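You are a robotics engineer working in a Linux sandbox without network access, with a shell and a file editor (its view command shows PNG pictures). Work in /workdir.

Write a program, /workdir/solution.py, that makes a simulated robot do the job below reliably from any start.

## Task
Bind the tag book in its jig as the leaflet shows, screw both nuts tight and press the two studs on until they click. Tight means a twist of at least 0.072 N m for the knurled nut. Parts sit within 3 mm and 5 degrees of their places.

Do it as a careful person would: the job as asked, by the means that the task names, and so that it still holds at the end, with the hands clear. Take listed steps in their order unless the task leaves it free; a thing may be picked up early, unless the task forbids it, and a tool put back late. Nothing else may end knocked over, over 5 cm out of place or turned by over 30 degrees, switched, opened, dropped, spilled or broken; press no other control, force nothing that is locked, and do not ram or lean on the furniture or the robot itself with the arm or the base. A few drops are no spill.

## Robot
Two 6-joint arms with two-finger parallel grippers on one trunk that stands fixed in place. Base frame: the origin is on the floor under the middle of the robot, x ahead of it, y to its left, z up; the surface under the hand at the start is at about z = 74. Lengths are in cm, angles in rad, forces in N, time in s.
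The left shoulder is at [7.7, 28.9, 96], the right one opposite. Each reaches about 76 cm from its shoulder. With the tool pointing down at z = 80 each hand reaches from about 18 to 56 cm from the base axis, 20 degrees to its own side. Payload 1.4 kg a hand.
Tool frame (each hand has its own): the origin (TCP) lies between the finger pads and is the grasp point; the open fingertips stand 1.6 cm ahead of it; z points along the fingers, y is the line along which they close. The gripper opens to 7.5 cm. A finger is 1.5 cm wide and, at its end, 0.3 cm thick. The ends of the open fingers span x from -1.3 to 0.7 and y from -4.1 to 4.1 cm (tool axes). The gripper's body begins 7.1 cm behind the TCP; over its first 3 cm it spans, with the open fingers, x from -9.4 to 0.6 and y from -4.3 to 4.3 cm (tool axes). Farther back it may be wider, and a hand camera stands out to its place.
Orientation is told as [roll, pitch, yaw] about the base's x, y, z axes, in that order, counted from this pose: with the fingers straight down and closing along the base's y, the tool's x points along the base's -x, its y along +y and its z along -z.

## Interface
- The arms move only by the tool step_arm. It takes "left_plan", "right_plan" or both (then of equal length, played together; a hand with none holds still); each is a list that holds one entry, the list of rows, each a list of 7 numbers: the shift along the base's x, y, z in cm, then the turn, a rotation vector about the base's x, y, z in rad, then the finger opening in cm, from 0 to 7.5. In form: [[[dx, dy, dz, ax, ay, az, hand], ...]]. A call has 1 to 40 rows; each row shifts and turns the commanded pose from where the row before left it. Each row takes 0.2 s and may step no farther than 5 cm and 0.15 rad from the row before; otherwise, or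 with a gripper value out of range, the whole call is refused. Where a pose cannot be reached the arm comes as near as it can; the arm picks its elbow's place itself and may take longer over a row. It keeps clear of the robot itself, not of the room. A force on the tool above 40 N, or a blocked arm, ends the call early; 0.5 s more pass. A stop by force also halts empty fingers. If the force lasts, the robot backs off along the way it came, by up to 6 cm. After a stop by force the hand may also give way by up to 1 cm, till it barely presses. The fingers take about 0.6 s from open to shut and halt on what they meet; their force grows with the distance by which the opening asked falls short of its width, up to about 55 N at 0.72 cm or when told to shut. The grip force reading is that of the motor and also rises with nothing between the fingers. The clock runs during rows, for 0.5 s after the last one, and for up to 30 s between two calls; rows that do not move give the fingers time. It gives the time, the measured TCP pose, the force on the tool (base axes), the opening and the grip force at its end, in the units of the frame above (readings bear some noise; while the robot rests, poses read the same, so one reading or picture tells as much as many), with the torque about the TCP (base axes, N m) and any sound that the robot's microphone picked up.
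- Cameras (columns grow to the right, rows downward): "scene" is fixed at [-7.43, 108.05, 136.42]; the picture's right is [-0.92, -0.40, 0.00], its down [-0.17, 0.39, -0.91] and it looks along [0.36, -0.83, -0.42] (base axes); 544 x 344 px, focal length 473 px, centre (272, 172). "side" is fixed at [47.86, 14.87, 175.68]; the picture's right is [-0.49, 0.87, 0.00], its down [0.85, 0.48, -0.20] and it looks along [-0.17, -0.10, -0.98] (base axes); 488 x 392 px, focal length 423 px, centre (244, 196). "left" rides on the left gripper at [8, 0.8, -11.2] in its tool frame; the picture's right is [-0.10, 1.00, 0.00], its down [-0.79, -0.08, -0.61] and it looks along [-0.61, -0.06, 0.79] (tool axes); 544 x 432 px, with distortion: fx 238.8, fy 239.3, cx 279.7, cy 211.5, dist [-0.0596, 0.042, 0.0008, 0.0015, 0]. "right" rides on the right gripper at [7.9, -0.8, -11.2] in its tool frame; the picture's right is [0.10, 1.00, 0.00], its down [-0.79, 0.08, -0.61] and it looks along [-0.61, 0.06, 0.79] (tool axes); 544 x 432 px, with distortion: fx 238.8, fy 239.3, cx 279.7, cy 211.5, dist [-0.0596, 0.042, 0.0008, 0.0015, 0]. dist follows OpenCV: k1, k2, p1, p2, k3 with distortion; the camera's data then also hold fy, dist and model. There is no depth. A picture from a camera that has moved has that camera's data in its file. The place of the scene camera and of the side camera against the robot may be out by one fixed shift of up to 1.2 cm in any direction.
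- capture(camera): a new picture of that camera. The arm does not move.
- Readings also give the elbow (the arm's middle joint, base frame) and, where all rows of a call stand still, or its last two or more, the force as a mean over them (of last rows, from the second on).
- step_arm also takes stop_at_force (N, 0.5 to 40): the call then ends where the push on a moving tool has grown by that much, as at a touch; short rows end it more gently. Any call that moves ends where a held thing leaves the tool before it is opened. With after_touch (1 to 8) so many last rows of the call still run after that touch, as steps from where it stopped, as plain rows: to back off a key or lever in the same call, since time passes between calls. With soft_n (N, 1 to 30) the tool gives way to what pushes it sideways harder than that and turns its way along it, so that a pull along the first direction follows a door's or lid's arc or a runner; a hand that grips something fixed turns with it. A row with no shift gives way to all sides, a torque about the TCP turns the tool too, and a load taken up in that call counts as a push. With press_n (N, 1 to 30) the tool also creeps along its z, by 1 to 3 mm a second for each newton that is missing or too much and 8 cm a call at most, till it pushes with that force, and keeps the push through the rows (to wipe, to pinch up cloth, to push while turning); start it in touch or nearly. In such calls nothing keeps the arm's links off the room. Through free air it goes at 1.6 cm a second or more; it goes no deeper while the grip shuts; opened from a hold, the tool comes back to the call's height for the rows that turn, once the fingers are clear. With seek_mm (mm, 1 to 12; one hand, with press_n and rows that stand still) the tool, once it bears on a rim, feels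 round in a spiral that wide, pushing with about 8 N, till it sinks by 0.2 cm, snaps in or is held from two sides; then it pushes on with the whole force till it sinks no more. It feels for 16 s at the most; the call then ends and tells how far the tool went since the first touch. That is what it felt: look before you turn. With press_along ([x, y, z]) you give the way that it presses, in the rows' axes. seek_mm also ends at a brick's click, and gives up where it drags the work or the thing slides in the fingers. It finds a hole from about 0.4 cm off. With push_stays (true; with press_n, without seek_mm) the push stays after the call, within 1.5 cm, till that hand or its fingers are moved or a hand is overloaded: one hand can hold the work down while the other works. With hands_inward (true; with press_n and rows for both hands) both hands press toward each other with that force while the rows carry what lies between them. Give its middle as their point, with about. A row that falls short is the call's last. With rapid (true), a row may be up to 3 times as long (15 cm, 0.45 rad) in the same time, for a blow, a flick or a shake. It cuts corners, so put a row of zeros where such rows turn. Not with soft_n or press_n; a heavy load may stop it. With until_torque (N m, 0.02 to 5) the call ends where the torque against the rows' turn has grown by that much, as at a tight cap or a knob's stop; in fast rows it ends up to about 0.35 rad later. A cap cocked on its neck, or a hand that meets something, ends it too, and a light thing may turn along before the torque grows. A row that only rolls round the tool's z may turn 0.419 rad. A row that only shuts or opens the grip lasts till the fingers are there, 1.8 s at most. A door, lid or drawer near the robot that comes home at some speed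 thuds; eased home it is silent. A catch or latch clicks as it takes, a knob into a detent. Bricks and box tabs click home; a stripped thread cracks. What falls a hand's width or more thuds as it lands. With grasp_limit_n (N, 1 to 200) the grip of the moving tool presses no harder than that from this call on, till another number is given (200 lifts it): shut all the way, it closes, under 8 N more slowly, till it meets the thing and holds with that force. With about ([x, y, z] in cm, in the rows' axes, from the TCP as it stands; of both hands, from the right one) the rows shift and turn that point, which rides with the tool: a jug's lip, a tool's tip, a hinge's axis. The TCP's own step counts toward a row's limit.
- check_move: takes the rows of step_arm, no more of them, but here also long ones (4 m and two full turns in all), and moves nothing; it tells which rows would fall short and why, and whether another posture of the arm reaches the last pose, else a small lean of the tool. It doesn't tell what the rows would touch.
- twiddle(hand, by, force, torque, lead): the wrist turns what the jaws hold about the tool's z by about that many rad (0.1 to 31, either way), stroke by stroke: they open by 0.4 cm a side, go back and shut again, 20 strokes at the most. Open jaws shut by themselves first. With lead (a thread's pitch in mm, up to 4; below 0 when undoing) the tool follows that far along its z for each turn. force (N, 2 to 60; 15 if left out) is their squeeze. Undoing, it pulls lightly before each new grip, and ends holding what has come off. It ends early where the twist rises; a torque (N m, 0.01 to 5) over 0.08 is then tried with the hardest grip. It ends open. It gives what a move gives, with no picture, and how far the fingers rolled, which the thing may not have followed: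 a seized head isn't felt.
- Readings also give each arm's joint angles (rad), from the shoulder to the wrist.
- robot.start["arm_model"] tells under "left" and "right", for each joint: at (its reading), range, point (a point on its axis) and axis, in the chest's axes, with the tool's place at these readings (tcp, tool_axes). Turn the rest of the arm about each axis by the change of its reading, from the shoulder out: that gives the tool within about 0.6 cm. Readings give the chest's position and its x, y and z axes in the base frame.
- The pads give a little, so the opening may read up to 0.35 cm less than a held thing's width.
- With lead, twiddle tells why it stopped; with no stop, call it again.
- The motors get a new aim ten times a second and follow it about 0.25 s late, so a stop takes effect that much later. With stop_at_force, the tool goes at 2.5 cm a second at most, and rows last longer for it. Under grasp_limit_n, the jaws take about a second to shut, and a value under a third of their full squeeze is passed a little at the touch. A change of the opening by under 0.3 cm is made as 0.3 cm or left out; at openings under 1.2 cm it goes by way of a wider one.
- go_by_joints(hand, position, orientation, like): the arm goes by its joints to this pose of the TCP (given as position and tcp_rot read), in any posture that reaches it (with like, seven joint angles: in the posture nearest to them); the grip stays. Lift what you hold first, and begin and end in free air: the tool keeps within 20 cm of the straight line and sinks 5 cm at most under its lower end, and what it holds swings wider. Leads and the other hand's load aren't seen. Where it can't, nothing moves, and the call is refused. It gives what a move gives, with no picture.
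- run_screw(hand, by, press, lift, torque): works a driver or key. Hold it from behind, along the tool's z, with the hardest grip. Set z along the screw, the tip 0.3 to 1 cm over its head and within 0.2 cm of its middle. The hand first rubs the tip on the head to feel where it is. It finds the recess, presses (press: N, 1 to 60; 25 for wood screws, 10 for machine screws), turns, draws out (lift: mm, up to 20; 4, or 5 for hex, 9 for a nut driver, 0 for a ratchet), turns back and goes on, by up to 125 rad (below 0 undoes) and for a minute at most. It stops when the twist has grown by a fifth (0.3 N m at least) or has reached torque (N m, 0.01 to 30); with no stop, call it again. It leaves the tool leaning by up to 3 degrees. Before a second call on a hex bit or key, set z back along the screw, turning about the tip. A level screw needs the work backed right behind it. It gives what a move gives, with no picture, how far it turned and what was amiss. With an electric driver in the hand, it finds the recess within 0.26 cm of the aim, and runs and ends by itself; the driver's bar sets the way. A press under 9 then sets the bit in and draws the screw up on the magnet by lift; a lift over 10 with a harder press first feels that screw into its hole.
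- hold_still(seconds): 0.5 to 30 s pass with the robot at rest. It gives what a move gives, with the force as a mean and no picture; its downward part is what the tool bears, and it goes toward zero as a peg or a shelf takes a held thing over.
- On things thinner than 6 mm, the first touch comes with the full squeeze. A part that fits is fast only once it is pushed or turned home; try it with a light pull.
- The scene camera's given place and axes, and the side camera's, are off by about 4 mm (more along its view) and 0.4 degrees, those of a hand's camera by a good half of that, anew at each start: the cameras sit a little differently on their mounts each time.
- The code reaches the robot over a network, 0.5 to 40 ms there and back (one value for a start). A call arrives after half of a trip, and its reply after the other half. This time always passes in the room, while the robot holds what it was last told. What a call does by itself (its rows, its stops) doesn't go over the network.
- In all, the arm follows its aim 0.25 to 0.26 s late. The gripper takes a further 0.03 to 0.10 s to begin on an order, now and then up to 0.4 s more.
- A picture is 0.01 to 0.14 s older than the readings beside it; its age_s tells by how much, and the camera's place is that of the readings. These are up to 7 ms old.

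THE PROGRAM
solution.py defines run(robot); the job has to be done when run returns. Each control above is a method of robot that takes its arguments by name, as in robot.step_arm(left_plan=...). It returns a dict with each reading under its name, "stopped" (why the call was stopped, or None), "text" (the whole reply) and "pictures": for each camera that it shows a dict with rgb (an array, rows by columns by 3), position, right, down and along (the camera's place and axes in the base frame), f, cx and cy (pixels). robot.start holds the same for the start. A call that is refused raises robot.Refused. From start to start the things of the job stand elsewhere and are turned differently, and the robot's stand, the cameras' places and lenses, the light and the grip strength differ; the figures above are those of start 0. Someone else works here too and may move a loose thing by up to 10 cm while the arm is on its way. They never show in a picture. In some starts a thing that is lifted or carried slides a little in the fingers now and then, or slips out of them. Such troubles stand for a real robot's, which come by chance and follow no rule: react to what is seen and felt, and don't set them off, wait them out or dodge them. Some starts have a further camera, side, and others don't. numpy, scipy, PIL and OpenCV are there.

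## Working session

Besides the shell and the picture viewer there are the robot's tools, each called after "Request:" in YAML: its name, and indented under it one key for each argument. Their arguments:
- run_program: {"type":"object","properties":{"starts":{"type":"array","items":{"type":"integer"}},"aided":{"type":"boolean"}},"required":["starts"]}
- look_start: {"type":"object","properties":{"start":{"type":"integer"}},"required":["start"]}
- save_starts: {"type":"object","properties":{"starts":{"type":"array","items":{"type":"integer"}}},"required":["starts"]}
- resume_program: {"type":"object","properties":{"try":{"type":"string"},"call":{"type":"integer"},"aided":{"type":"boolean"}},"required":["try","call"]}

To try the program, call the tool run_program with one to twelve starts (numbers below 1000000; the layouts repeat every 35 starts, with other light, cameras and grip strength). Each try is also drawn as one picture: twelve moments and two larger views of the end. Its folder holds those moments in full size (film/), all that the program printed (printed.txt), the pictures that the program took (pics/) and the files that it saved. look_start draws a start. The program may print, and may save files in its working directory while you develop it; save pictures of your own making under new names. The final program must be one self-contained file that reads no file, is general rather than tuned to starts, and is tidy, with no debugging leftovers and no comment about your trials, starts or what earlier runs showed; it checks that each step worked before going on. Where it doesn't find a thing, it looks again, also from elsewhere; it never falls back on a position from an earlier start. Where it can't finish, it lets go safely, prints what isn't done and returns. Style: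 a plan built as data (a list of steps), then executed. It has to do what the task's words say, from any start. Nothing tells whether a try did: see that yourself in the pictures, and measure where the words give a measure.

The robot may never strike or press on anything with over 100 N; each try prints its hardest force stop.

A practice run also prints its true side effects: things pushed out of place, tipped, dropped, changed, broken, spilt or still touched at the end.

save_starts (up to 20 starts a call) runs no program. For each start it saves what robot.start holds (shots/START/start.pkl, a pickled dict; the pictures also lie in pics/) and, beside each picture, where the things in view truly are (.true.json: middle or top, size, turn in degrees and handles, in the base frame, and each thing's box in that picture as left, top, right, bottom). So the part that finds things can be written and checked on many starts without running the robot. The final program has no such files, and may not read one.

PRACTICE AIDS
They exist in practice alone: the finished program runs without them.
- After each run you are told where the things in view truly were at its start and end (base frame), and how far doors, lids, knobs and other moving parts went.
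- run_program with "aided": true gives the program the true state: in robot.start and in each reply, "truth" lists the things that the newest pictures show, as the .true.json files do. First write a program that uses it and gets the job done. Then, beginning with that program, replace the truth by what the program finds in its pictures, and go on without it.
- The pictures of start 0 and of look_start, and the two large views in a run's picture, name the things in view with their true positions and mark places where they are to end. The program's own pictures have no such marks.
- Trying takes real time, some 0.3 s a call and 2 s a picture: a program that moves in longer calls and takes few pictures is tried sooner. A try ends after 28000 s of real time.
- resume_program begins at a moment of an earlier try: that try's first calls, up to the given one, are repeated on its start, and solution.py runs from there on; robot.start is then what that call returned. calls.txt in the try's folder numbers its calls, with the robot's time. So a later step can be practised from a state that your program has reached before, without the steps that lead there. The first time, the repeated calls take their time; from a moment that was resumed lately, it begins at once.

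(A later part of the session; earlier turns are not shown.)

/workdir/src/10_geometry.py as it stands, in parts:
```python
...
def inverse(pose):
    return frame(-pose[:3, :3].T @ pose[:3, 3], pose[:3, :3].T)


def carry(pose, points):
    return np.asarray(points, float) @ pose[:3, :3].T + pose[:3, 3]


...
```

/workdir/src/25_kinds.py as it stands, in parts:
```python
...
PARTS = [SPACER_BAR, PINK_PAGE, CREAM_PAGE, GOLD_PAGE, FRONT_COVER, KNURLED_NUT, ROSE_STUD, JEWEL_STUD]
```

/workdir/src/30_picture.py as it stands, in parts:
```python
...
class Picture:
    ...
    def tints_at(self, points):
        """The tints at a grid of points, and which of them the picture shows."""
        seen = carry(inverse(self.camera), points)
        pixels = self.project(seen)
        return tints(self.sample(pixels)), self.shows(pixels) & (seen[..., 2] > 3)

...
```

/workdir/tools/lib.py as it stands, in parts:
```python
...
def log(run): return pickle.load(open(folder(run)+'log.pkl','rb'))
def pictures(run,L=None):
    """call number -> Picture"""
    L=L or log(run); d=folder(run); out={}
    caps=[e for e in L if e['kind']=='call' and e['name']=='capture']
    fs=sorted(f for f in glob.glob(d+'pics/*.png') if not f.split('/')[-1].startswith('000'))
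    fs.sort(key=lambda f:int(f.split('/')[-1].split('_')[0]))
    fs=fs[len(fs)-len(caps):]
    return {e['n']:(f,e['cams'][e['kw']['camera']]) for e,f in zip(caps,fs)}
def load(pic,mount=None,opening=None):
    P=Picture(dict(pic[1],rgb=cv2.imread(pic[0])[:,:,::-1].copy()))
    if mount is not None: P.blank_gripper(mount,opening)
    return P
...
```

```bash
cd /workdir/tools && cat > m2.py <<'E'
from lib import *
# label all logged loose fits by the truth; tints and backing of true and false ones
NAMES={'spacer bar':'spacer bar','pink page':'pink page','cream page':'cream page','gold page':'gold page','front cover':'teal front cover','nut':'knurled nut','rose stud':'red rose stud','jewel stud':'blue jewel stud'}
def labeller(L):
    T={}; home={}; out={}
    for e in L:
        if e['kind'] in('call','start'):
            for t in e['r'].get('truth',[]) or []: pass
    return out
if __name__=='__main__':
  rows=[]
  for r in sys.argv[1:]:
    L=log(r); pics=pictures(r,L); looks={e['n']:e for e in L if e['kind']=='look'}; calls={e['n']:e for e in L if e['kind']=='call'}; cache={}
    st=[e for e in L if e['kind']=='start'][0]['r']; jt=[t for t in st['truth'] if t['name']=='back cover'][0]['centre']; home={}
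    for e in L:
        if e['kind']=='adjust': home[e['side']]=e['jig']
        if e['kind']=='fit' and 'what' in e and e['what']!='jig' and e['backed']>.45:
            lk=looks[e['n']]; K=[k for k in PARTS if k.name==e['what']][0]
            if e['n'] not in cache: cache={e['n']:load(pics[e['n']],e['mount'],e['opening'])}
            P=cache[e['n']]; t,ok=P.tints_at(carry(e['pose'],K.face)[None])
            if ok.mean()<.25: continue
            p=carry(inverse(home[lk['side']])@e['camera']@e['pose'],K.middle)+[jt[0],jt[1]+5.3,75.4]
            tr=[x for x in calls[e['n']]['r'].get('truth',[]) if K.name.split()[0] in x['name'].split() and 'tray' not in x['name']]
            d=min([np.linalg.norm(p[:2]-x['centre'][:2]) for x in tr]+[99])
            rows.append((K.name,r,e['n'],d<1.8,e['backed'],e['count'],*(np.median(t[ok],0)-lk['tint']),e['pose'][2,3],*(p-[jt[0],jt[1],0]),e['alike']))
  pickle.dump(rows,open('m2.pkl','wb'))
  np.set_printoptions(precision=2)
  for K in PARTS:
    for lab in (True,False):
        v=np.array([x[4:] for x in rows if x[0]==K.name and x[3]==lab])
        if len(v): print(K.name,lab,len(v),'backed',np.percentile(v[:,0],[0,5,50,95,100]),'R',np.percentile(v[:,2],[1,50,99]),'B',np.percentile(v[:,3],[1,50,99]),'L',np.percentile(v[:,4],[1,50,99]))
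  seen=set()
  for x in rows:
    key=(x[0],x[1],x[3],round(x[10]/3),round(x[11]/3))
    if ((not x[3] and x[4]>.68) or (x[3] and x[4]<.6)) and key not in seen: seen.add(key); print(x[:4],np.round(x[4:],2))
E
python3 m2.py 023:{0,16,18,19,2,3,32}
```

```text
spacer bar True 628 backed [0.45 0.49 0.93 1.   1.  ] R [0.04 0.14 0.26] B [-0.21  0.02  0.14] L [-1.43 -0.83 -0.55]
spacer bar False 993 backed [0.45 0.47 0.57 0.85 1.  ] R [-0.11  0.13  0.28] B [-0.27 -0.01  0.21] L [-1.72 -0.94 -0.26]
pink page True 50 backed [0.53 0.55 0.9  0.98 0.99] R [0.17 0.23 0.27] B [0.24 0.24 0.25] L [-0.28  0.    0.14]
pink page False 219 backed [0.45 0.45 0.5  0.62 0.76] R [0.06 0.16 0.22] B [0.17 0.19 0.23] L [-0.36 -0.17  0.04]
cream page True 86 backed [0.47 0.53 0.76 0.98 0.99] R [-0.04 -0.02 -0.01] B [0.02 0.04 0.06] L [-0.29  0.13  0.28]
cream page False 1011 backed [0.45 0.46 0.53 0.68 0.84] R [-0.09  0.    0.01] B [-0.02 -0.    0.18] L [-0.35 -0.02  0.17]
gold page True 209 backed [0.45 0.47 0.64 0.95 1.  ] R [0.1  0.11 0.13] B [-0.4  -0.34 -0.09] L [-0.78 -0.22  0.01]
gold page False 672 backed [0.45 0.46 0.55 0.71 0.84] R [-0.09  0.1   0.13] B [-0.41 -0.22  0.18] L [-0.65 -0.23  0.02]
front cover True 336 backed [0.46 0.51 0.75 0.99 1.  ] R [-0.72 -0.67 -0.62] B [0.17 0.18 0.19] L [-0.65 -0.34 -0.18]
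front cover False 177 backed [0.45 0.45 0.5  0.6  0.64] R [-0.71 -0.58 -0.32] B [0.17 0.18 0.19] L [-0.52 -0.37 -0.15]
nut True 456 backed [0.51 0.72 0.94 0.98 1.  ] R [0.06 0.1  0.16] B [-0.5 -0.3 -0.2] L [-0.89 -0.38 -0.09]
nut False 789 backed [0.45 0.47 0.56 0.72 0.83] R [-0.42  0.11  0.19] B [-0.4  -0.22  0.15] L [-1.24 -0.32  0.04]
rose stud True 217 backed [0.5  0.56 0.74 0.88 0.97] R [0.63 0.7  0.78] B [0.17 0.18 0.21] L [-1.43 -1.06 -0.81]
jewel stud True 173 backed [0.45 0.55 0.71 0.82 0.92] R [-0.29 -0.23 -0.19] B [0.49 0.56 0.64] L [-0.78 -0.59 -0.43]
('spacer bar', '023:0', 11, np.True_) [  0.47  22.     0.13   0.03  -1.07  27.55 -12.86 -32.38  74.67   0.52]
('spacer bar', '023:0', 11, np.True_) [  0.46  26.     0.13   0.04  -0.86  35.01  -2.78 -34.27  74.61   0.61]
('cream page', '023:0', 11, np.True_) [  0.56  72.    -0.02   0.04  -0.04  29.1   -9.67 -19.72  75.2    0.7 ]
('cream page', '023:0', 13, np.False_) [ 0.69 43.    0.   -0.01 -0.11 24.05 -8.41 -2.2  75.82  0.66]
('front cover', '023:0', 13, np.True_) [  0.59 148.    -0.62   0.18  -0.49  27.74  -1.12 -22.8   75.42   0.73]
('spacer bar', '023:0', 24, np.True_) [ 0.54 31.    0.15  0.01 -0.65 35.41 -2.5  34.39 74.85  0.49]
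('nut', '023:0', 24, np.False_) [ 0.7  38.    0.09 -0.1   0.03 31.33 -9.23 18.52 74.71  0.22]
('nut', '023:0', 24, np.False_) [  0.77  40.     0.1   -0.13  -0.77  29.93 -10.83  23.38  74.64   0.33]
('rose stud', '023:0', 24, np.True_) [ 0.56 20.    0.67  0.17 -1.05 41.44  4.98 27.16 74.69  0.4 ]
('pink page', '023:0', 26, np.True_) [ 0.59 72.    0.24  0.24  0.   29.92 -0.45 23.32 75.48  0.72]
('spacer bar', '023:0', 397, np.False_) [  0.73  27.     0.12  -0.11  -0.72  23.27 -18.92 -29.42  74.99   0.31]
('jewel stud', '023:0', 397, np.True_) [  0.45  35.    -0.22   0.54  -0.66  39.82   3.73 -28.16  74.98   0.68]
('spacer bar', '023:0', 399, np.False_) [ 0.72 41.    0.13 -0.14 -1.48 29.38 -2.07  4.45 74.74  0.2 ]
('front cover', '023:0', 399, np.True_) [  0.51 118.    -0.68   0.18  -0.33  30.12   1.13   0.85  77.47   0.77]
('front cover', '023:0', 404, np.True_) [  0.51 127.    -0.69   0.18  -0.35  30.23   1.56  -0.7   77.6    0.75]
('spacer bar', '023:0', 406, np.True_) [ 0.6  28.    0.23  0.04 -0.67 30.45 -0.29  5.63 74.91  0.19]
('spacer bar', '023:0', 406, np.False_) [ 0.74 42.    0.14 -0.05 -0.86 29.19 -2.13  1.11 75.07  0.14]
('front cover', '023:0', 423, np.True_) [  0.58 158.    -0.68   0.18  -0.32  27.33   0.84   1.53  77.58   0.77]
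('nut', '023:0', 423, np.True_) [  0.51  27.     0.15  -0.39  -0.65  31.58   5.31 -21.75  74.91   0.39]
('spacer bar', '023:0', 479, np.False_) [  0.72  36.     0.02  -0.01  -0.62  23.58 -18.32 -26.86  75.19   0.22]
('spacer bar', '023:0', 484, np.False_) [ 0.73 70.    0.09 -0.22 -0.96 37.21 -0.17 -3.92 75.5   0.07]
('spacer bar', '023:0', 490, np.True_) [ 0.51 24.    0.14 -0.23 -1.16 38.32 -0.28  4.09 75.45  0.1 ]
('spacer bar', '023:0', 571, np.False_) [ 0.68 39.    0.12 -0.17 -1.32 29.77 -1.97  4.62 74.67  0.21]
('spacer bar', '023:0', 613, np.False_) [  0.72  31.     0.1   -0.08  -0.53  22.65 -16.64 -20.4   75.41   0.2 ]
('spacer bar', '023:0', 687, np.False_) [  0.7   28.     0.08  -0.08  -0.69  24.17 -16.57 -35.87  75.27   0.24]
('spacer bar', '023:0', 696, np.False_) [ 0.7  40.    0.13 -0.14 -0.88 29.3  -2.03 -1.75 75.13  0.14]
('spacer bar', '023:16', 11, np.True_) [  0.58  33.     0.1    0.06  -0.82  34.89  -2.53 -33.01  74.56   0.41]
('cream page', '023:16', 11, np.True_) [  0.59  77.    -0.03   0.04   0.12  29.64  -8.52 -20.09  75.43   0.79]
('front cover', '023:16', 11, np.True_) [  0.58 144.    -0.63   0.19  -0.31  35.64   0.07 -21.18  76.13   0.73]
('spacer bar', '023:16', 13, np.True_) [  0.47  22.     0.06   0.06  -1.01  29.63  -0.15 -33.26  74.36   0.42]
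('jewel stud', '023:16', 13, np.True_) [  0.58  43.    -0.25   0.57  -0.47  34.67   6.4  -26.27  74.53   0.57]
('gold page', '023:16', 24, np.True_) [  0.59  73.     0.1   -0.32  -0.28  30.   -10.87  22.7   75.38   0.57]
('nut', '023:16', 24, np.False_) [  0.7   37.     0.09  -0.1   -0.11  30.37 -10.55  18.47  74.86   0.3 ]
('spacer bar', '023:16', 26, np.True_) [ 0.51 24.    0.13  0.04 -0.86 28.91 -1.19 34.24 74.64  0.62]
('spacer bar', '023:16', 463, np.True_) [ 0.59 13.    0.3   0.14 -1.11 16.96 -0.04  4.97 75.02  0.06]
('spacer bar', '023:18', 11, np.True_) [  0.56  28.     0.14   0.01  -0.86  37.83   1.25 -36.07  74.41   0.68]
('spacer bar', '023:18', 24, np.True_) [ 0.53 30.    0.16 -0.   -0.86 36.97  0.5  36.55 74.65  0.78]
('pink page', '023:18', 24, np.True_) [ 0.54 68.    0.24  0.24 -0.06 37.63  0.53 25.4  75.54  0.69]
('gold page', '023:18', 24, np.True_) [ 0.56 72.    0.11 -0.32 -0.29 30.87 -8.66 24.98 75.52  0.58]
('rose stud', '023:18', 24, np.True_) [ 0.56 20.    0.69  0.18 -1.17 41.62  6.21 29.13 74.72  0.58]
('spacer bar', '023:18', 26, np.True_) [ 0.48 13.    0.14  0.03 -0.64 23.39 -8.13 36.26 74.74  0.36]
('gold page', '023:18', 271, np.True_) [  0.56 110.     0.12  -0.39  -0.44  14.47  -8.89  25.76  75.19   0.36]
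('spacer bar', '023:18', 385, np.False_) [  0.77  40.     0.06  -0.08  -0.73  24.82 -15.89 -29.3   74.7    0.26]
('spacer bar', '023:18', 385, np.False_) [  0.74  35.     0.06  -0.09  -0.66  24.25 -15.74 -38.5   74.72   0.23]
('spacer bar', '023:18', 387, np.False_) [ 0.7  40.    0.16  0.06 -1.02 29.39 -2.4  -0.45 74.48  0.26]
('gold page', '023:18', 390, np.False_) [ 0.78 71.    0.12 -0.39 -0.32 42.03  3.5  -1.94 75.81  0.51]
('nut', '023:18', 390, np.False_) [ 0.83 50.    0.18 -0.3  -1.11 40.33  0.31  5.05 74.81  0.13]
('nut', '023:18', 390, np.False_) [ 0.71 42.    0.14 -0.22 -0.79 45.04  6.8   5.1  74.88  0.33]
('spacer bar', '023:18', 392, np.False_) [ 0.79 45.    0.2  -0.15 -0.74 39.51  3.31  4.42 75.35  0.4 ]
('spacer bar', '023:18', 392, np.False_) [ 0.72 41.    0.2  -0.15 -0.73 41.    4.6   4.25 74.57  0.38]
('front cover', '023:18', 392, np.True_) [  0.57 155.    -0.63   0.18  -0.53  29.86 -11.83   0.61  74.38   0.69]
('rose stud', '023:18', 392, np.True_) [ 0.53 19.    0.68  0.17 -1.27 40.96  6.16 28.17 74.71  0.58]
('spacer bar', '023:18', 394, np.True_) [ 0.58 42.    0.15 -0.26 -1.36 31.71 -0.62  3.69 74.03  0.08]
('spacer bar', '023:18', 394, np.True_) [ 0.49 28.    0.17 -0.01 -0.94 32.59  1.32  5.42 74.71  0.23]
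('gold page', '023:18', 394, np.True_) [ 0.47 55.    0.13 -0.39 -0.52 32.34  1.23  0.16 75.9   0.27]
('spacer bar', '023:18', 444, np.False_) [  0.74  28.     0.13  -0.14  -0.78  23.56 -15.72 -33.98  74.16   0.33]
('cream page', '023:18', 446, np.False_) [ 0.76 50.    0.   -0.   -0.1  23.65 -8.01  0.75 75.21  0.68]
('spacer bar', '023:18', 449, np.False_) [ 0.74 60.    0.22  0.1  -0.99 37.84 -1.69 -3.4  75.24  0.23]
('spacer bar', '023:18', 451, np.False_) [ 0.68 39.    0.06 -0.18 -1.45 36.56 -0.71 -5.14 75.43  0.06]
('spacer bar', '023:18', 502, np.False_) [  0.7   33.     0.03  -0.05  -0.66  27.32 -16.12 -36.69  74.27   0.17]
('spacer bar', '023:18', 504, np.False_) [  0.7   21.     0.08  -0.08  -0.82  24.27 -10.14 -28.89  74.44   0.11]
('spacer bar', '023:18', 507, np.False_) [ 0.68 62.    0.08 -0.21 -1.28 41.24  0.58 -2.23 75.36  0.04]
('nut', '023:18', 509, np.False_) [ 0.73 22.    0.08 -0.11 -0.21 43.72  8.77 17.04 74.79  0.3 ]
('spacer bar', '023:18', 544, np.False_) [  0.75  39.     0.05  -0.07  -0.61  25.22 -16.07 -24.97  74.86   0.23]
('spacer bar', '023:18', 546, np.False_) [ 0.72 41.    0.05 -0.06 -0.88 29.73 -1.83  1.9  74.61  0.15]
('front cover', '023:18', 553, np.True_) [  0.46 116.    -0.7    0.18  -0.44  30.24   0.08   0.18  78.95   0.73]
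('cream page', '023:18', 587, np.False_) [ 0.69 59.    0.01 -0.02 -0.12 46.36 11.34 -0.89 76.38  0.52]
('spacer bar', '023:19', 11, np.True_) [  0.58  33.     0.14   0.02  -0.69  35.75  -1.34 -32.9   75.11   0.51]
('nut', '023:19', 11, np.False_) [ 0.69 40.    0.14 -0.19 -0.18 38.76  0.29 -3.33 74.68  0.58]
('spacer bar', '023:19', 24, np.True_) [  0.59  41.     0.16  -0.01  -0.66  27.68 -12.46  31.58  74.61   0.52]
('spacer bar', '023:19', 24, np.True_) [ 0.53 30.    0.15  0.02 -0.61 34.29 -3.28 33.5  74.67  0.42]
('pink page', '023:19', 24, np.True_) [ 0.53 67.    0.23  0.24  0.14 37.75 -0.06 22.68 75.5   0.65]
('gold page', '023:19', 24, np.True_) [ 0.55 68.    0.11 -0.32 -0.11 31.26 -9.02 20.92 75.44  0.58]
('nut', '023:19', 24, np.False_) [ 0.69 37.    0.09 -0.12  0.04 32.04 -7.67 16.99 74.59  0.21]
('rose stud', '023:19', 24, np.True_) [ 0.58 21.    0.69  0.18 -0.88 40.99  5.21 27.41 74.51  0.28]
('cream page', '023:19', 26, np.False_) [ 0.73 45.    0.   -0.01  0.18 24.2  -8.31  1.49 75.44  0.61]
('cream page', '023:19', 26, np.False_) [ 0.7  47.    0.   -0.02  0.14 24.97 -7.84  1.81 75.48  0.58]
('cream page', '023:19', 340, np.False_) [ 0.76 87.   -0.02  0.03  0.17 39.82  1.66  1.14 75.33  0.78]
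('cream page', '023:19', 342, np.False_) [ 0.74 83.   -0.02  0.03  0.1  32.9   1.06  1.93 75.38  0.72]
('spacer bar', '023:19', 347, np.False_) [ 0.71 37.    0.18  0.04 -0.78 30.52 -2.33  3.57 73.92  0.39]
('spacer bar', '023:19', 347, np.False_) [ 0.7  33.    0.13  0.1  -0.74 30.6  -2.46 -3.07 74.24  0.3 ]
('cream page', '023:19', 347, np.True_) [ 0.57 69.   -0.02  0.03  0.2  32.96  1.47  0.51 75.15  0.51]
('spacer bar', '023:19', 349, np.True_) [ 0.6  28.    0.24  0.04 -0.71 30.84 -0.1   5.72 74.57  0.39]
('spacer bar', '023:19', 351, np.False_) [ 0.68 32.    0.22  0.04 -0.86 40.35  2.29  5.11 74.25  0.31]
('spacer bar', '023:19', 368, np.False_) [ 0.81 44.    0.28 -0.08 -1.41 19.02 -0.72  2.26 73.44  0.1 ]
('spacer bar', '023:19', 368, np.False_) [ 0.79 41.    0.27 -0.07 -1.33 18.64 -1.19 -3.23 73.98  0.14]
('spacer bar', '023:19', 372, np.False_) [ 0.89 48.    0.27 -0.06 -1.51 18.85 -0.77 -0.67 73.6   0.1 ]
('spacer bar', '023:19', 376, np.True_) [  0.47  22.     0.09   0.03  -1.02  27.84  -9.56 -30.48  74.53   0.48]
('front cover', '023:19', 381, np.True_) [  0.54 125.    -0.64   0.17  -0.31  34.47   0.27 -20.33  76.45   0.69]
('spacer bar', '023:19', 424, np.False_) [ 0.98 44.    0.28 -0.07 -1.4  17.58 -1.81 -1.13 74.54  0.11]
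('cream page', '023:19', 432, np.False_) [ 0.73 81.   -0.02  0.03  0.13 40.58  1.69  1.6  75.94  0.7 ]
('cream page', '023:19', 432, np.False_) [  0.71  45.     0.01  -0.01  -0.11  35.06  -0.46 -12.02  75.43   0.5 ]
('cream page', '023:19', 485, np.True_) [ 0.54 67.   -0.02  0.03  0.17 32.93  1.58  0.5  75.37  0.57]
('jewel stud', '023:19', 485, np.True_) [  0.49  37.    -0.22   0.54  -0.52  38.83   7.08 -25.25  74.52   0.7 ]
('nut', '023:19', 564, np.False_) [ 0.74 43.    0.13 -0.2  -0.18 42.36  2.9  -1.77 74.73  0.57]
('spacer bar', '023:2', 11, np.True_) [  0.53  27.     0.12   0.03  -0.8   33.42  -3.7  -35.12  74.99   0.48]
('cream page', '023:2', 11, np.True_) [  0.58  75.    -0.03   0.04   0.14  28.28 -10.31 -22.75  75.49   0.73]
('jewel stud', '023:2', 11, np.True_) [  0.56  43.    -0.23   0.54  -0.56  40.11   4.48 -28.1   74.76   0.56]
('jewel stud', '023:2', 13, np.True_) [  0.58  45.    -0.23   0.55  -0.43  35.61   4.8  -27.74  74.65   0.54]
('spacer bar', '023:2', 24, np.True_) [ 0.57 27.    0.15 -0.01 -0.76 35.5  -1.2  36.6  74.52  0.71]
('spacer bar', '023:2', 24, np.True_) [ 0.51 24.    0.15 -0.   -0.77 33.41 -3.4  36.37 75.21  0.68]
('nut', '023:2', 24, np.False_) [ 0.73 37.    0.09 -0.12 -0.11 29.71 -9.89 20.61 74.84  0.35]
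('pink page', '023:2', 26, np.True_) [ 0.58 71.    0.23  0.24 -0.05 33.97 -1.17 25.27 75.47  0.71]
('pink page', '023:2', 122, np.True_) [ 0.6  67.    0.24  0.24 -0.02 37.78 -1.55 24.53 76.1   0.66]
('pink page', '023:2', 122, np.False_) [ 0.7  81.    0.22  0.23 -0.02 36.8  -1.61 28.71 75.89  0.56]
('rose stud', '023:2', 122, np.True_) [ 0.5  18.    0.63  0.18 -1.36 42.21  4.41 28.17 74.81  0.47]
('spacer bar', '023:2', 124, np.True_) [ 0.51 29.    0.17 -0.06 -0.75 38.92 -0.08  5.69 74.43  0.47]
('pink page', '023:2', 124, np.False_) [ 0.68 80.    0.15  0.23  0.04 35.76 -1.4  28.82 75.67  0.39]
('spacer bar', '023:2', 150, np.True_) [  0.51  24.     0.03   0.09  -0.86  33.25  -1.13 -35.3   74.37   0.42]
('cream page', '023:2', 155, np.True_) [  0.59  69.    -0.01   0.02  -0.06  33.24 -10.48 -21.9   75.29   0.67]
('gold page', '023:2', 155, np.True_) [  0.59  66.     0.11  -0.33  -0.2   31.06 -10.57  23.94  76.07   0.5 ]
('front cover', '023:2', 155, np.True_) [  0.55 127.    -0.67   0.16  -0.56  39.94  -1.57 -22.13  75.55   0.65]
('nut', '023:2', 155, np.False_) [ 0.81 48.    0.12 -0.19 -0.24 41.02  1.11 -3.78 74.92  0.52]
('gold page', '023:2', 157, np.True_) [  0.54  60.     0.11  -0.34  -0.17  30.41 -10.16  24.43  75.28   0.55]
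('spacer bar', '023:3', 10, np.True_) [  0.55  26.     0.16   0.01  -0.84  35.96  -0.4  -36.11  74.57   0.74]
('cream page', '023:3', 10, np.True_) [  0.57  74.    -0.02   0.03   0.12  28.39 -10.23 -24.94  75.63   0.74]
('spacer bar', '023:3', 12, np.True_) [  0.49  23.     0.04   0.07  -0.87  28.91  -2.59 -36.38  75.43   0.45]
('jewel stud', '023:3', 12, np.True_) [  0.59  46.    -0.23   0.58  -0.52  35.51   5.24 -28.54  74.79   0.58]
('spacer bar', '023:3', 23, np.True_) [ 0.49 28.    0.16 -0.   -0.72 37.55  0.37 36.49 74.28  0.61]
('spacer bar', '023:3', 23, np.True_) [ 0.53 30.    0.17 -0.01 -0.74 35.43 -2.15 36.3  74.69  0.69]
('pink page', '023:3', 25, np.True_) [ 0.57 69.    0.23  0.24 -0.04 33.42  0.24 25.18 75.44  0.71]
('spacer bar', '023:3', 319, np.True_) [  0.56  48.     0.18  -0.03  -1.17  18.5  -13.53  -0.97  73.84   0.52]
('nut', '023:3', 327, np.False_) [ 0.72 42.    0.11 -0.21 -0.15 40.75  3.98 -1.49 74.69  0.38]
('spacer bar', '023:3', 329, np.False_) [ 0.74 35.    0.09  0.07 -0.62 32.06 -2.1   1.08 75.1   0.12]
('spacer bar', '023:3', 332, np.True_) [  0.55  26.     0.13   0.03  -0.6   33.02 -11.61  -1.42  74.2    0.36]
('spacer bar', '023:3', 332, np.False_) [ 0.83 80.    0.23  0.06 -0.62 38.45 -2.27  3.44 75.86  0.11]
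('cream page', '023:3', 332, np.False_) [ 0.71 49.   -0.01  0.03  0.04 48.48 11.21 -7.18 76.59  0.59]
('gold page', '023:3', 332, np.False_) [ 0.71 88.    0.12 -0.39 -0.09 42.55  3.31  0.05 75.82  0.47]
('nut', '023:3', 332, np.False_) [ 0.82 32.    0.16 -0.32 -0.76 42.58  1.74 -5.53 74.71  0.4 ]
('rose stud', '023:3', 334, np.True_) [ 0.53 19.    0.66  0.18 -1.18 42.1   5.73 28.41 74.61  0.52]
('spacer bar', '023:3', 336, np.True_) [ 0.53 30.    0.22  0.03 -0.71 35.05  1.28  5.43 74.69  0.23]
('gold page', '023:3', 338, np.True_) [ 0.47 59.    0.12 -0.12 -0.83 41.31 -0.15  0.45 74.56  0.17]
('jewel stud', '023:3', 345, np.True_) [  0.6   46.    -0.22   0.55  -0.5   38.2    5.41 -28.36  74.68   0.58]
('nut', '023:3', 350, np.False_) [ 0.77 46.    0.18 -0.37 -0.72 39.75 -0.62  5.14 74.62  0.05]
('spacer bar', '023:3', 354, np.True_) [ 0.45 41.    0.2  -0.   -0.87 33.19 -1.47  4.44 74.98  0.21]
('front cover', '023:3', 367, np.True_) [  0.48 116.    -0.64   0.18  -0.26  36.81  -1.2  -24.83  75.55   0.7 ]
('nut', '023:3', 367, np.False_) [ 0.74 42.    0.11 -0.2  -0.1  43.07  4.29 -1.55 74.7   0.4 ]
('gold page', '023:3', 369, np.False_) [ 0.72 83.    0.12 -0.38 -0.11 35.51  2.07  3.17 75.48  0.51]
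('spacer bar', '023:3', 395, np.False_) [ 0.72 69.    0.12 -0.11 -0.78 15.7  -2.24 -1.51 74.33  0.29]
('spacer bar', '023:3', 431, np.True_) [  0.59  57.     0.13   0.02  -0.7   30.4  -10.92  -2.1   74.1    0.5 ]
('gold page', '023:3', 433, np.False_) [ 0.71 82.    0.12 -0.39 -0.07 37.47  5.65  5.6  76.12  0.54]
('nut', '023:3', 433, np.False_) [ 0.69 41.    0.1  -0.15  0.01 39.6   7.52  2.71 74.72  0.35]
('gold page', '023:3', 436, np.False_) [ 0.72 91.    0.12 -0.4  -0.3  45.35  7.36  3.04 76.    0.51]
('gold page', '023:3', 436, np.False_) [ 0.72 92.    0.1  -0.2  -0.29 47.48  9.01  3.28 76.68  0.27]
('nut', '023:3', 436, np.False_) [ 0.81 46.    0.14 -0.37 -0.43 47.86  9.2  10.21 74.72  0.47]
('nut', '023:3', 436, np.False_) [ 0.81 47.    0.21 -0.41 -1.28 43.49  2.96  8.97 74.62  0.05]
('spacer bar', '023:3', 438, np.False_) [ 0.76 69.    0.04 -0.05 -0.8  41.54  3.4   4.75 74.47  0.18]
('spacer bar', '023:3', 440, np.True_) [ 0.53 25.    0.22  0.02 -0.64 35.73  2.57  8.8  74.58  0.22]
('spacer bar', '023:3', 442, np.False_) [ 0.7  33.    0.16 -0.09 -1.24 41.55  4.76  8.47 75.    0.27]
('spacer bar', '023:3', 449, np.True_) [  0.56  54.     0.12   0.02  -0.64  28.88 -10.43  -1.6   73.46   0.37]
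('rose stud', '023:3', 454, np.True_) [ 0.58 21.    0.64  0.18 -1.3  43.63  5.79 28.57 74.6   0.48]
('spacer bar', '023:3', 456, np.False_) [ 0.86 63.    0.04 -0.03 -0.81 42.14  4.04  0.69 74.37  0.22]
('spacer bar', '023:3', 456, np.False_) [ 0.85 77.    0.04 -0.05 -0.81 41.94  3.76  3.83 74.16  0.19]
('gold page', '023:3', 456, np.False_) [ 0.8  39.    0.12 -0.39 -0.26 43.87  8.39 -2.02 75.47  0.42]
('gold page', '023:3', 482, np.False_) [ 0.77 98.    0.09 -0.2  -0.1  50.92 11.74  4.31 74.78  0.27]
('spacer bar', '023:3', 486, np.False_) [ 0.68 30.    0.18  0.02 -0.66 37.62  4.41  9.28 75.05  0.24]
('nut', '023:3', 486, np.False_) [ 0.68 41.    0.16  0.01 -0.67 38.84  5.67  9.23 74.61  0.03]
('nut', '023:3', 488, np.False_) [ 0.81 25.    0.02 -0.02 -0.09 47.09  9.62  7.18 74.73  0.07]
('spacer bar', '023:32', 11, np.True_) [  0.56  32.     0.14   0.03  -0.79  35.    -1.3  -34.5   75.07   0.63]
('front cover', '023:32', 11, np.True_) [  0.52 130.    -0.62   0.19  -0.24  36.06   0.57 -23.36  75.66   0.69]
('spacer bar', '023:32', 13, np.True_) [  0.49  23.     0.13   0.03  -1.2   30.22   1.27 -34.59  74.58   0.46]
('spacer bar', '023:32', 24, np.False_) [ 0.68 32.   -0.09  0.19 -0.54 37.5  -1.05  6.97 74.36  0.05]
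('spacer bar', '023:32', 24, np.True_) [ 0.53 30.    0.15  0.02 -0.72 38.69  1.91 32.5  73.52  0.6 ]
('nut', '023:32', 24, np.False_) [ 0.78 42.    0.08 -0.09 -0.04 31.53 -7.83 16.93 74.79  0.21]
('nut', '023:32', 24, np.False_) [ 0.83 43.    0.08 -0.03 -0.78 29.92 -9.63 21.48 74.78  0.23]
('spacer bar', '023:32', 26, np.True_) [ 0.51 24.    0.13  0.03 -0.84 30.3   1.39 32.21 74.64  0.63]
('cream page', '023:32', 26, np.False_) [ 0.77 49.    0.01 -0.01 -0.06 24.11 -8.29  1.25 75.33  0.63]
('cream page', '023:32', 26, np.False_) [ 0.71 45.    0.01 -0.01 -0.07 24.31 -8.35  1.72 75.65  0.61]
('gold page', '023:32', 279, np.True_) [ 0.54 61.    0.11 -0.25 -0.43 38.6   1.49 -0.37 74.96  0.32]
('gold page', '023:32', 284, np.False_) [ 0.76 97.    0.1  -0.34 -0.15 37.61  2.64  0.52 75.77  0.61]
('spacer bar', '023:32', 286, np.False_) [ 0.73 38.    0.18  0.05 -1.07 28.89 -2.48 -1.3  75.45  0.19]
('spacer bar', '023:32', 286, np.False_) [ 0.71 37.    0.19  0.05 -0.91 28.74 -2.47  1.83 75.44  0.16]
('spacer bar', '023:32', 286, np.False_) [ 0.72 34.    0.14  0.05 -1.12 30.04 -2.04 -3.44 74.38  0.2 ]
('gold page', '023:32', 286, np.False_) [ 0.72 89.    0.11 -0.32 -0.32 31.67  1.57 -1.65 76.09  0.51]
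('nut', '023:32', 286, np.False_) [ 0.69 37.    0.11 -0.34 -0.39 30.77 -0.9  -5.66 74.71  0.72]
('nut', '023:32', 286, np.False_) [ 0.72 38.    0.12 -0.32 -0.38 30.38 -0.52  6.03 74.82  0.56]
('spacer bar', '023:32', 290, np.False_) [ 0.79 37.    0.1  -0.04 -1.02 37.03 -1.67  6.45 74.73  0.24]
('cream page', '023:32', 302, np.False_) [ 0.7  54.    0.   -0.01  0.03 41.1  11.36  5.77 77.    0.68]
('nut', '023:32', 302, np.False_) [ 0.76 45.    0.09 -0.14 -0.02 36.91  3.07 -5.   74.81  0.34]
('cream page', '023:32', 327, np.False_) [ 0.7  45.   -0.    0.01 -0.15 30.39 -8.11  6.36 75.94  0.53]
('spacer bar', '023:32', 330, np.False_) [ 0.69 66.    0.04 -0.04 -0.93 37.81 -1.05 -3.74 75.45  0.2 ]
('gold page', '023:32', 330, np.False_) [ 0.69 62.    0.1  -0.28 -0.15 41.83  3.33  6.56 73.59  0.4 ]
('nut', '023:32', 330, np.False_) [ 0.69 40.    0.13 -0.32 -0.26 42.46  5.36  6.13 74.81  0.48]
('gold page', '023:32', 334, np.False_) [ 0.78 87.    0.12 -0.37 -0.18 32.52  1.11 -1.9  76.55  0.58]
('nut', '023:32', 334, np.False_) [ 0.79 46.    0.12 -0.19 -0.77 34.82  2.55 -1.61 74.83  0.29]
('spacer bar', '023:32', 336, np.True_) [ 0.53 30.    0.21 -0.01 -1.2  41.01  1.37  5.66 75.13  0.25]
('spacer bar', '023:32', 345, np.True_) [  0.53  25.     0.13   0.03  -0.96  30.16   1.61 -34.59  74.19   0.6 ]
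('gold page', '023:32', 352, np.False_) [ 0.74 82.    0.09 -0.05 -0.34 30.64  1.38  4.33 75.45  0.25]
('gold page', '023:32', 368, np.False_) [ 0.72 89.    0.11 -0.34 -0.34 30.16  1.19 -1.37 76.64  0.51]
('spacer bar', '023:32', 391, np.False_) [ 0.89 50.    0.27 -0.04 -1.71 19.1  -1.46 -0.72 74.1   0.06]
('spacer bar', '023:32', 400, np.True_) [ 0.52 39.    0.19  0.   -1.06 37.29 -1.39  4.33 75.21  0.13]
('nut', '023:32', 402, np.False_) [ 0.82 45.    0.09 -0.07 -0.77 34.43  3.02  0.51 74.83  0.24]
('rose stud', '023:32', 406, np.True_) [ 0.58 21.    0.66  0.19 -1.19 43.66  6.   24.91 74.79  0.45]
('cream page', '023:32', 424, np.False_) [  0.68  67.     0.01  -0.    -0.03  31.61  -1.36 -10.83  75.62   0.72]
('gold page', '023:32', 443, np.False_) [ 0.69 77.    0.11 -0.34 -0.23 37.87  2.67  3.47 75.38  0.54]
('spacer bar', '023:32', 448, np.False_) [  0.72  33.     0.04  -0.07  -0.68  24.6  -14.89 -24.54  74.58   0.23]
('nut', '023:32', 454, np.False_) [ 0.69 41.    0.12 -0.32 -0.27 39.49  4.44  3.1  74.7   0.62]
('spacer bar', '023:32', 484, np.True_) [  0.6   28.     0.14   0.03  -0.92  32.06   1.53 -34.48  74.39   0.65]
('cream page', '023:32', 487, np.False_) [  0.7   66.     0.01  -0.    -0.08  33.64  -2.08 -11.02  75.19   0.69]
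('gold page', '023:32', 487, np.False_) [ 0.75 94.    0.09 -0.27 -0.16 42.93  5.19  0.77 74.89  0.46]
('gold page', '023:32', 487, np.False_) [ 0.69 55.    0.08 -0.24 -0.13 41.85  4.85  6.52 75.3   0.37]
('spacer bar', '023:32', 491, np.False_) [ 0.74 42.    0.11  0.02 -1.17 31.37 -2.1  -4.88 74.84  0.08]
('spacer bar', '023:32', 493, np.False_) [ 0.72 34.    0.17 -0.13 -1.45 41.65  2.04  4.45 75.37  0.16]
('nut', '023:32', 493, np.False_) [ 0.76 44.    0.12 -0.33 -0.29 40.52 -0.08  3.07 74.84  0.69]
('gold page', '023:32', 539, np.True_) [ 0.51 81.    0.12 -0.3  -0.27 29.43  0.48  1.64 74.56  0.42]
('gold page', '023:32', 558, np.True_) [ 0.51 57.    0.11 -0.33 -0.29 40.48  1.78  0.28 76.7   0.52]
('spacer bar', '023:32', 563, np.False_) [  0.7   40.     0.03  -0.06  -0.72  28.58 -15.52 -27.8   74.41   0.18]
('cream page', '023:32', 563, np.False_) [ 0.68 54.   -0.09  0.18 -0.21 43.93  7.87 20.76 74.17  0.07]
('pink page', '023:32', 569, np.False_) [ 0.76 47.    0.16  0.19 -0.26 44.49  7.05 46.45 75.83  0.24]
('spacer bar', '023:32', 588, np.False_) [ 0.95 42.    0.27 -0.03 -1.73 18.56 -1.41  2.83 74.12  0.07]
('nut', '023:32', 592, np.False_) [ 0.69 41.    0.14 -0.26 -0.76 39.14  1.14 -2.14 74.71  0.42]
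('cream page', '023:32', 621, np.False_) [  0.7   73.     0.01  -0.01  -0.04  33.01   3.39 -11.18  75.23   0.69]
('spacer bar', '023:32', 651, np.True_) [ 0.54 31.    0.16 -0.03 -1.23 41.73  1.82  5.02 75.18  0.23]
('cream page', '023:32', 651, np.False_) [ 0.72 65.   -0.    0.01 -0.01 42.36  4.28 43.14 74.4   0.66]
('spacer bar', '023:32', 751, np.False_) [ 0.7  40.    0.1  -0.24 -0.46 38.4   2.33 -0.41 74.19  0.15]
```

```bash
cd /workdir/tools && cat > p1.py <<'E'
from lib import *
# truth offset of the spacer from the posts through each top peck (mm): at landing, then after each rub
for r in sys.argv[1:]:
    L=log(r); calls={e['n']:e for e in L if e['kind']=='call'}
    for e in L:
        if e['kind']=='peck' and e['most']==4 and e['what']=='spacer bar' and e['rubs']>0:
            out=[]
            for n in range(e['n']-e['rubs']-1,e['n']+1):
                T=calls[n]['r'].get('truth',[]); bc=[t for t in T if t['name']=='back cover']; p=[t for t in T if t['name']=='spacer bar' and t['centre'][2]>80.4]
                if bc and p: out.append('(%d,%d,%d|%d)'%(*np.round((np.array(p[0]['centre'])-bc[0]['centre']-[0,5.3,3.3])*10),(p[0]['yaw']-bc[0]['yaw']+90)%180-90))
            print(r,e['n'],e['ok'],' '.join(out))
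E
python3 p1.py 023:{19,0,18,3,32}
```

```text
023:19 137 False (2,0,4|0) (1,0,-1|0) (-1,0,-2|-1) (1,-1,-1|-1) (2,1,-2|-1) (0,1,-3|-1)
023:19 147 False (2,0,7|-1) (1,0,1|-1) (-5,3,0|-1) (-4,1,0|0) (0,0,1|-1) (3,0,1|-1)
023:19 157 False (3,0,9|-1) (1,0,2|-1) (3,2,2|-1) (-2,5,1|-1) (-2,2,0|-1) (-2,-1,0|-1)
023:19 166 False (2,0,8|-1) (0,1,1|0) (2,0,1|0) (2,4,0|0) (0,3,0|0) (-3,3,0|0)
023:19 176 False (2,-1,9|-1) (0,-1,2|-1) (-5,0,2|-1) (1,-2,1|-1) (3,0,1|-1) (-1,2,0|-1)
023:19 186 False (3,-2,9|-1) (1,-2,3|-1) (-3,2,2|-1) (-5,-1,2|-1) (0,-4,2|-1) (2,-2,2|-1)
023:19 202 False (2,0,1|-1) (2,0,0|-1) (1,2,0|-1) (0,2,0|-1) (-2,2,0|-1) (1,-2,0|-1)
023:19 213 True (3,2,8|-1) (1,2,0|-1) (3,1,0|-1) (1,1,-1|-1) (0,2,-9|0)
023:0 107 True (1,0,1|0) (0,0,-4|0) (-1,0,-8|0)
023:0 231 True (1,-1,4|0) (-1,0,-3|0) (-1,0,-5|0)
023:18 75 True (0,1,3|0) (0,1,-1|0) (-1,1,-7|0)
023:18 260 True (2,-1,7|1) (1,-1,-1|1) (-1,0,-5|1)
```

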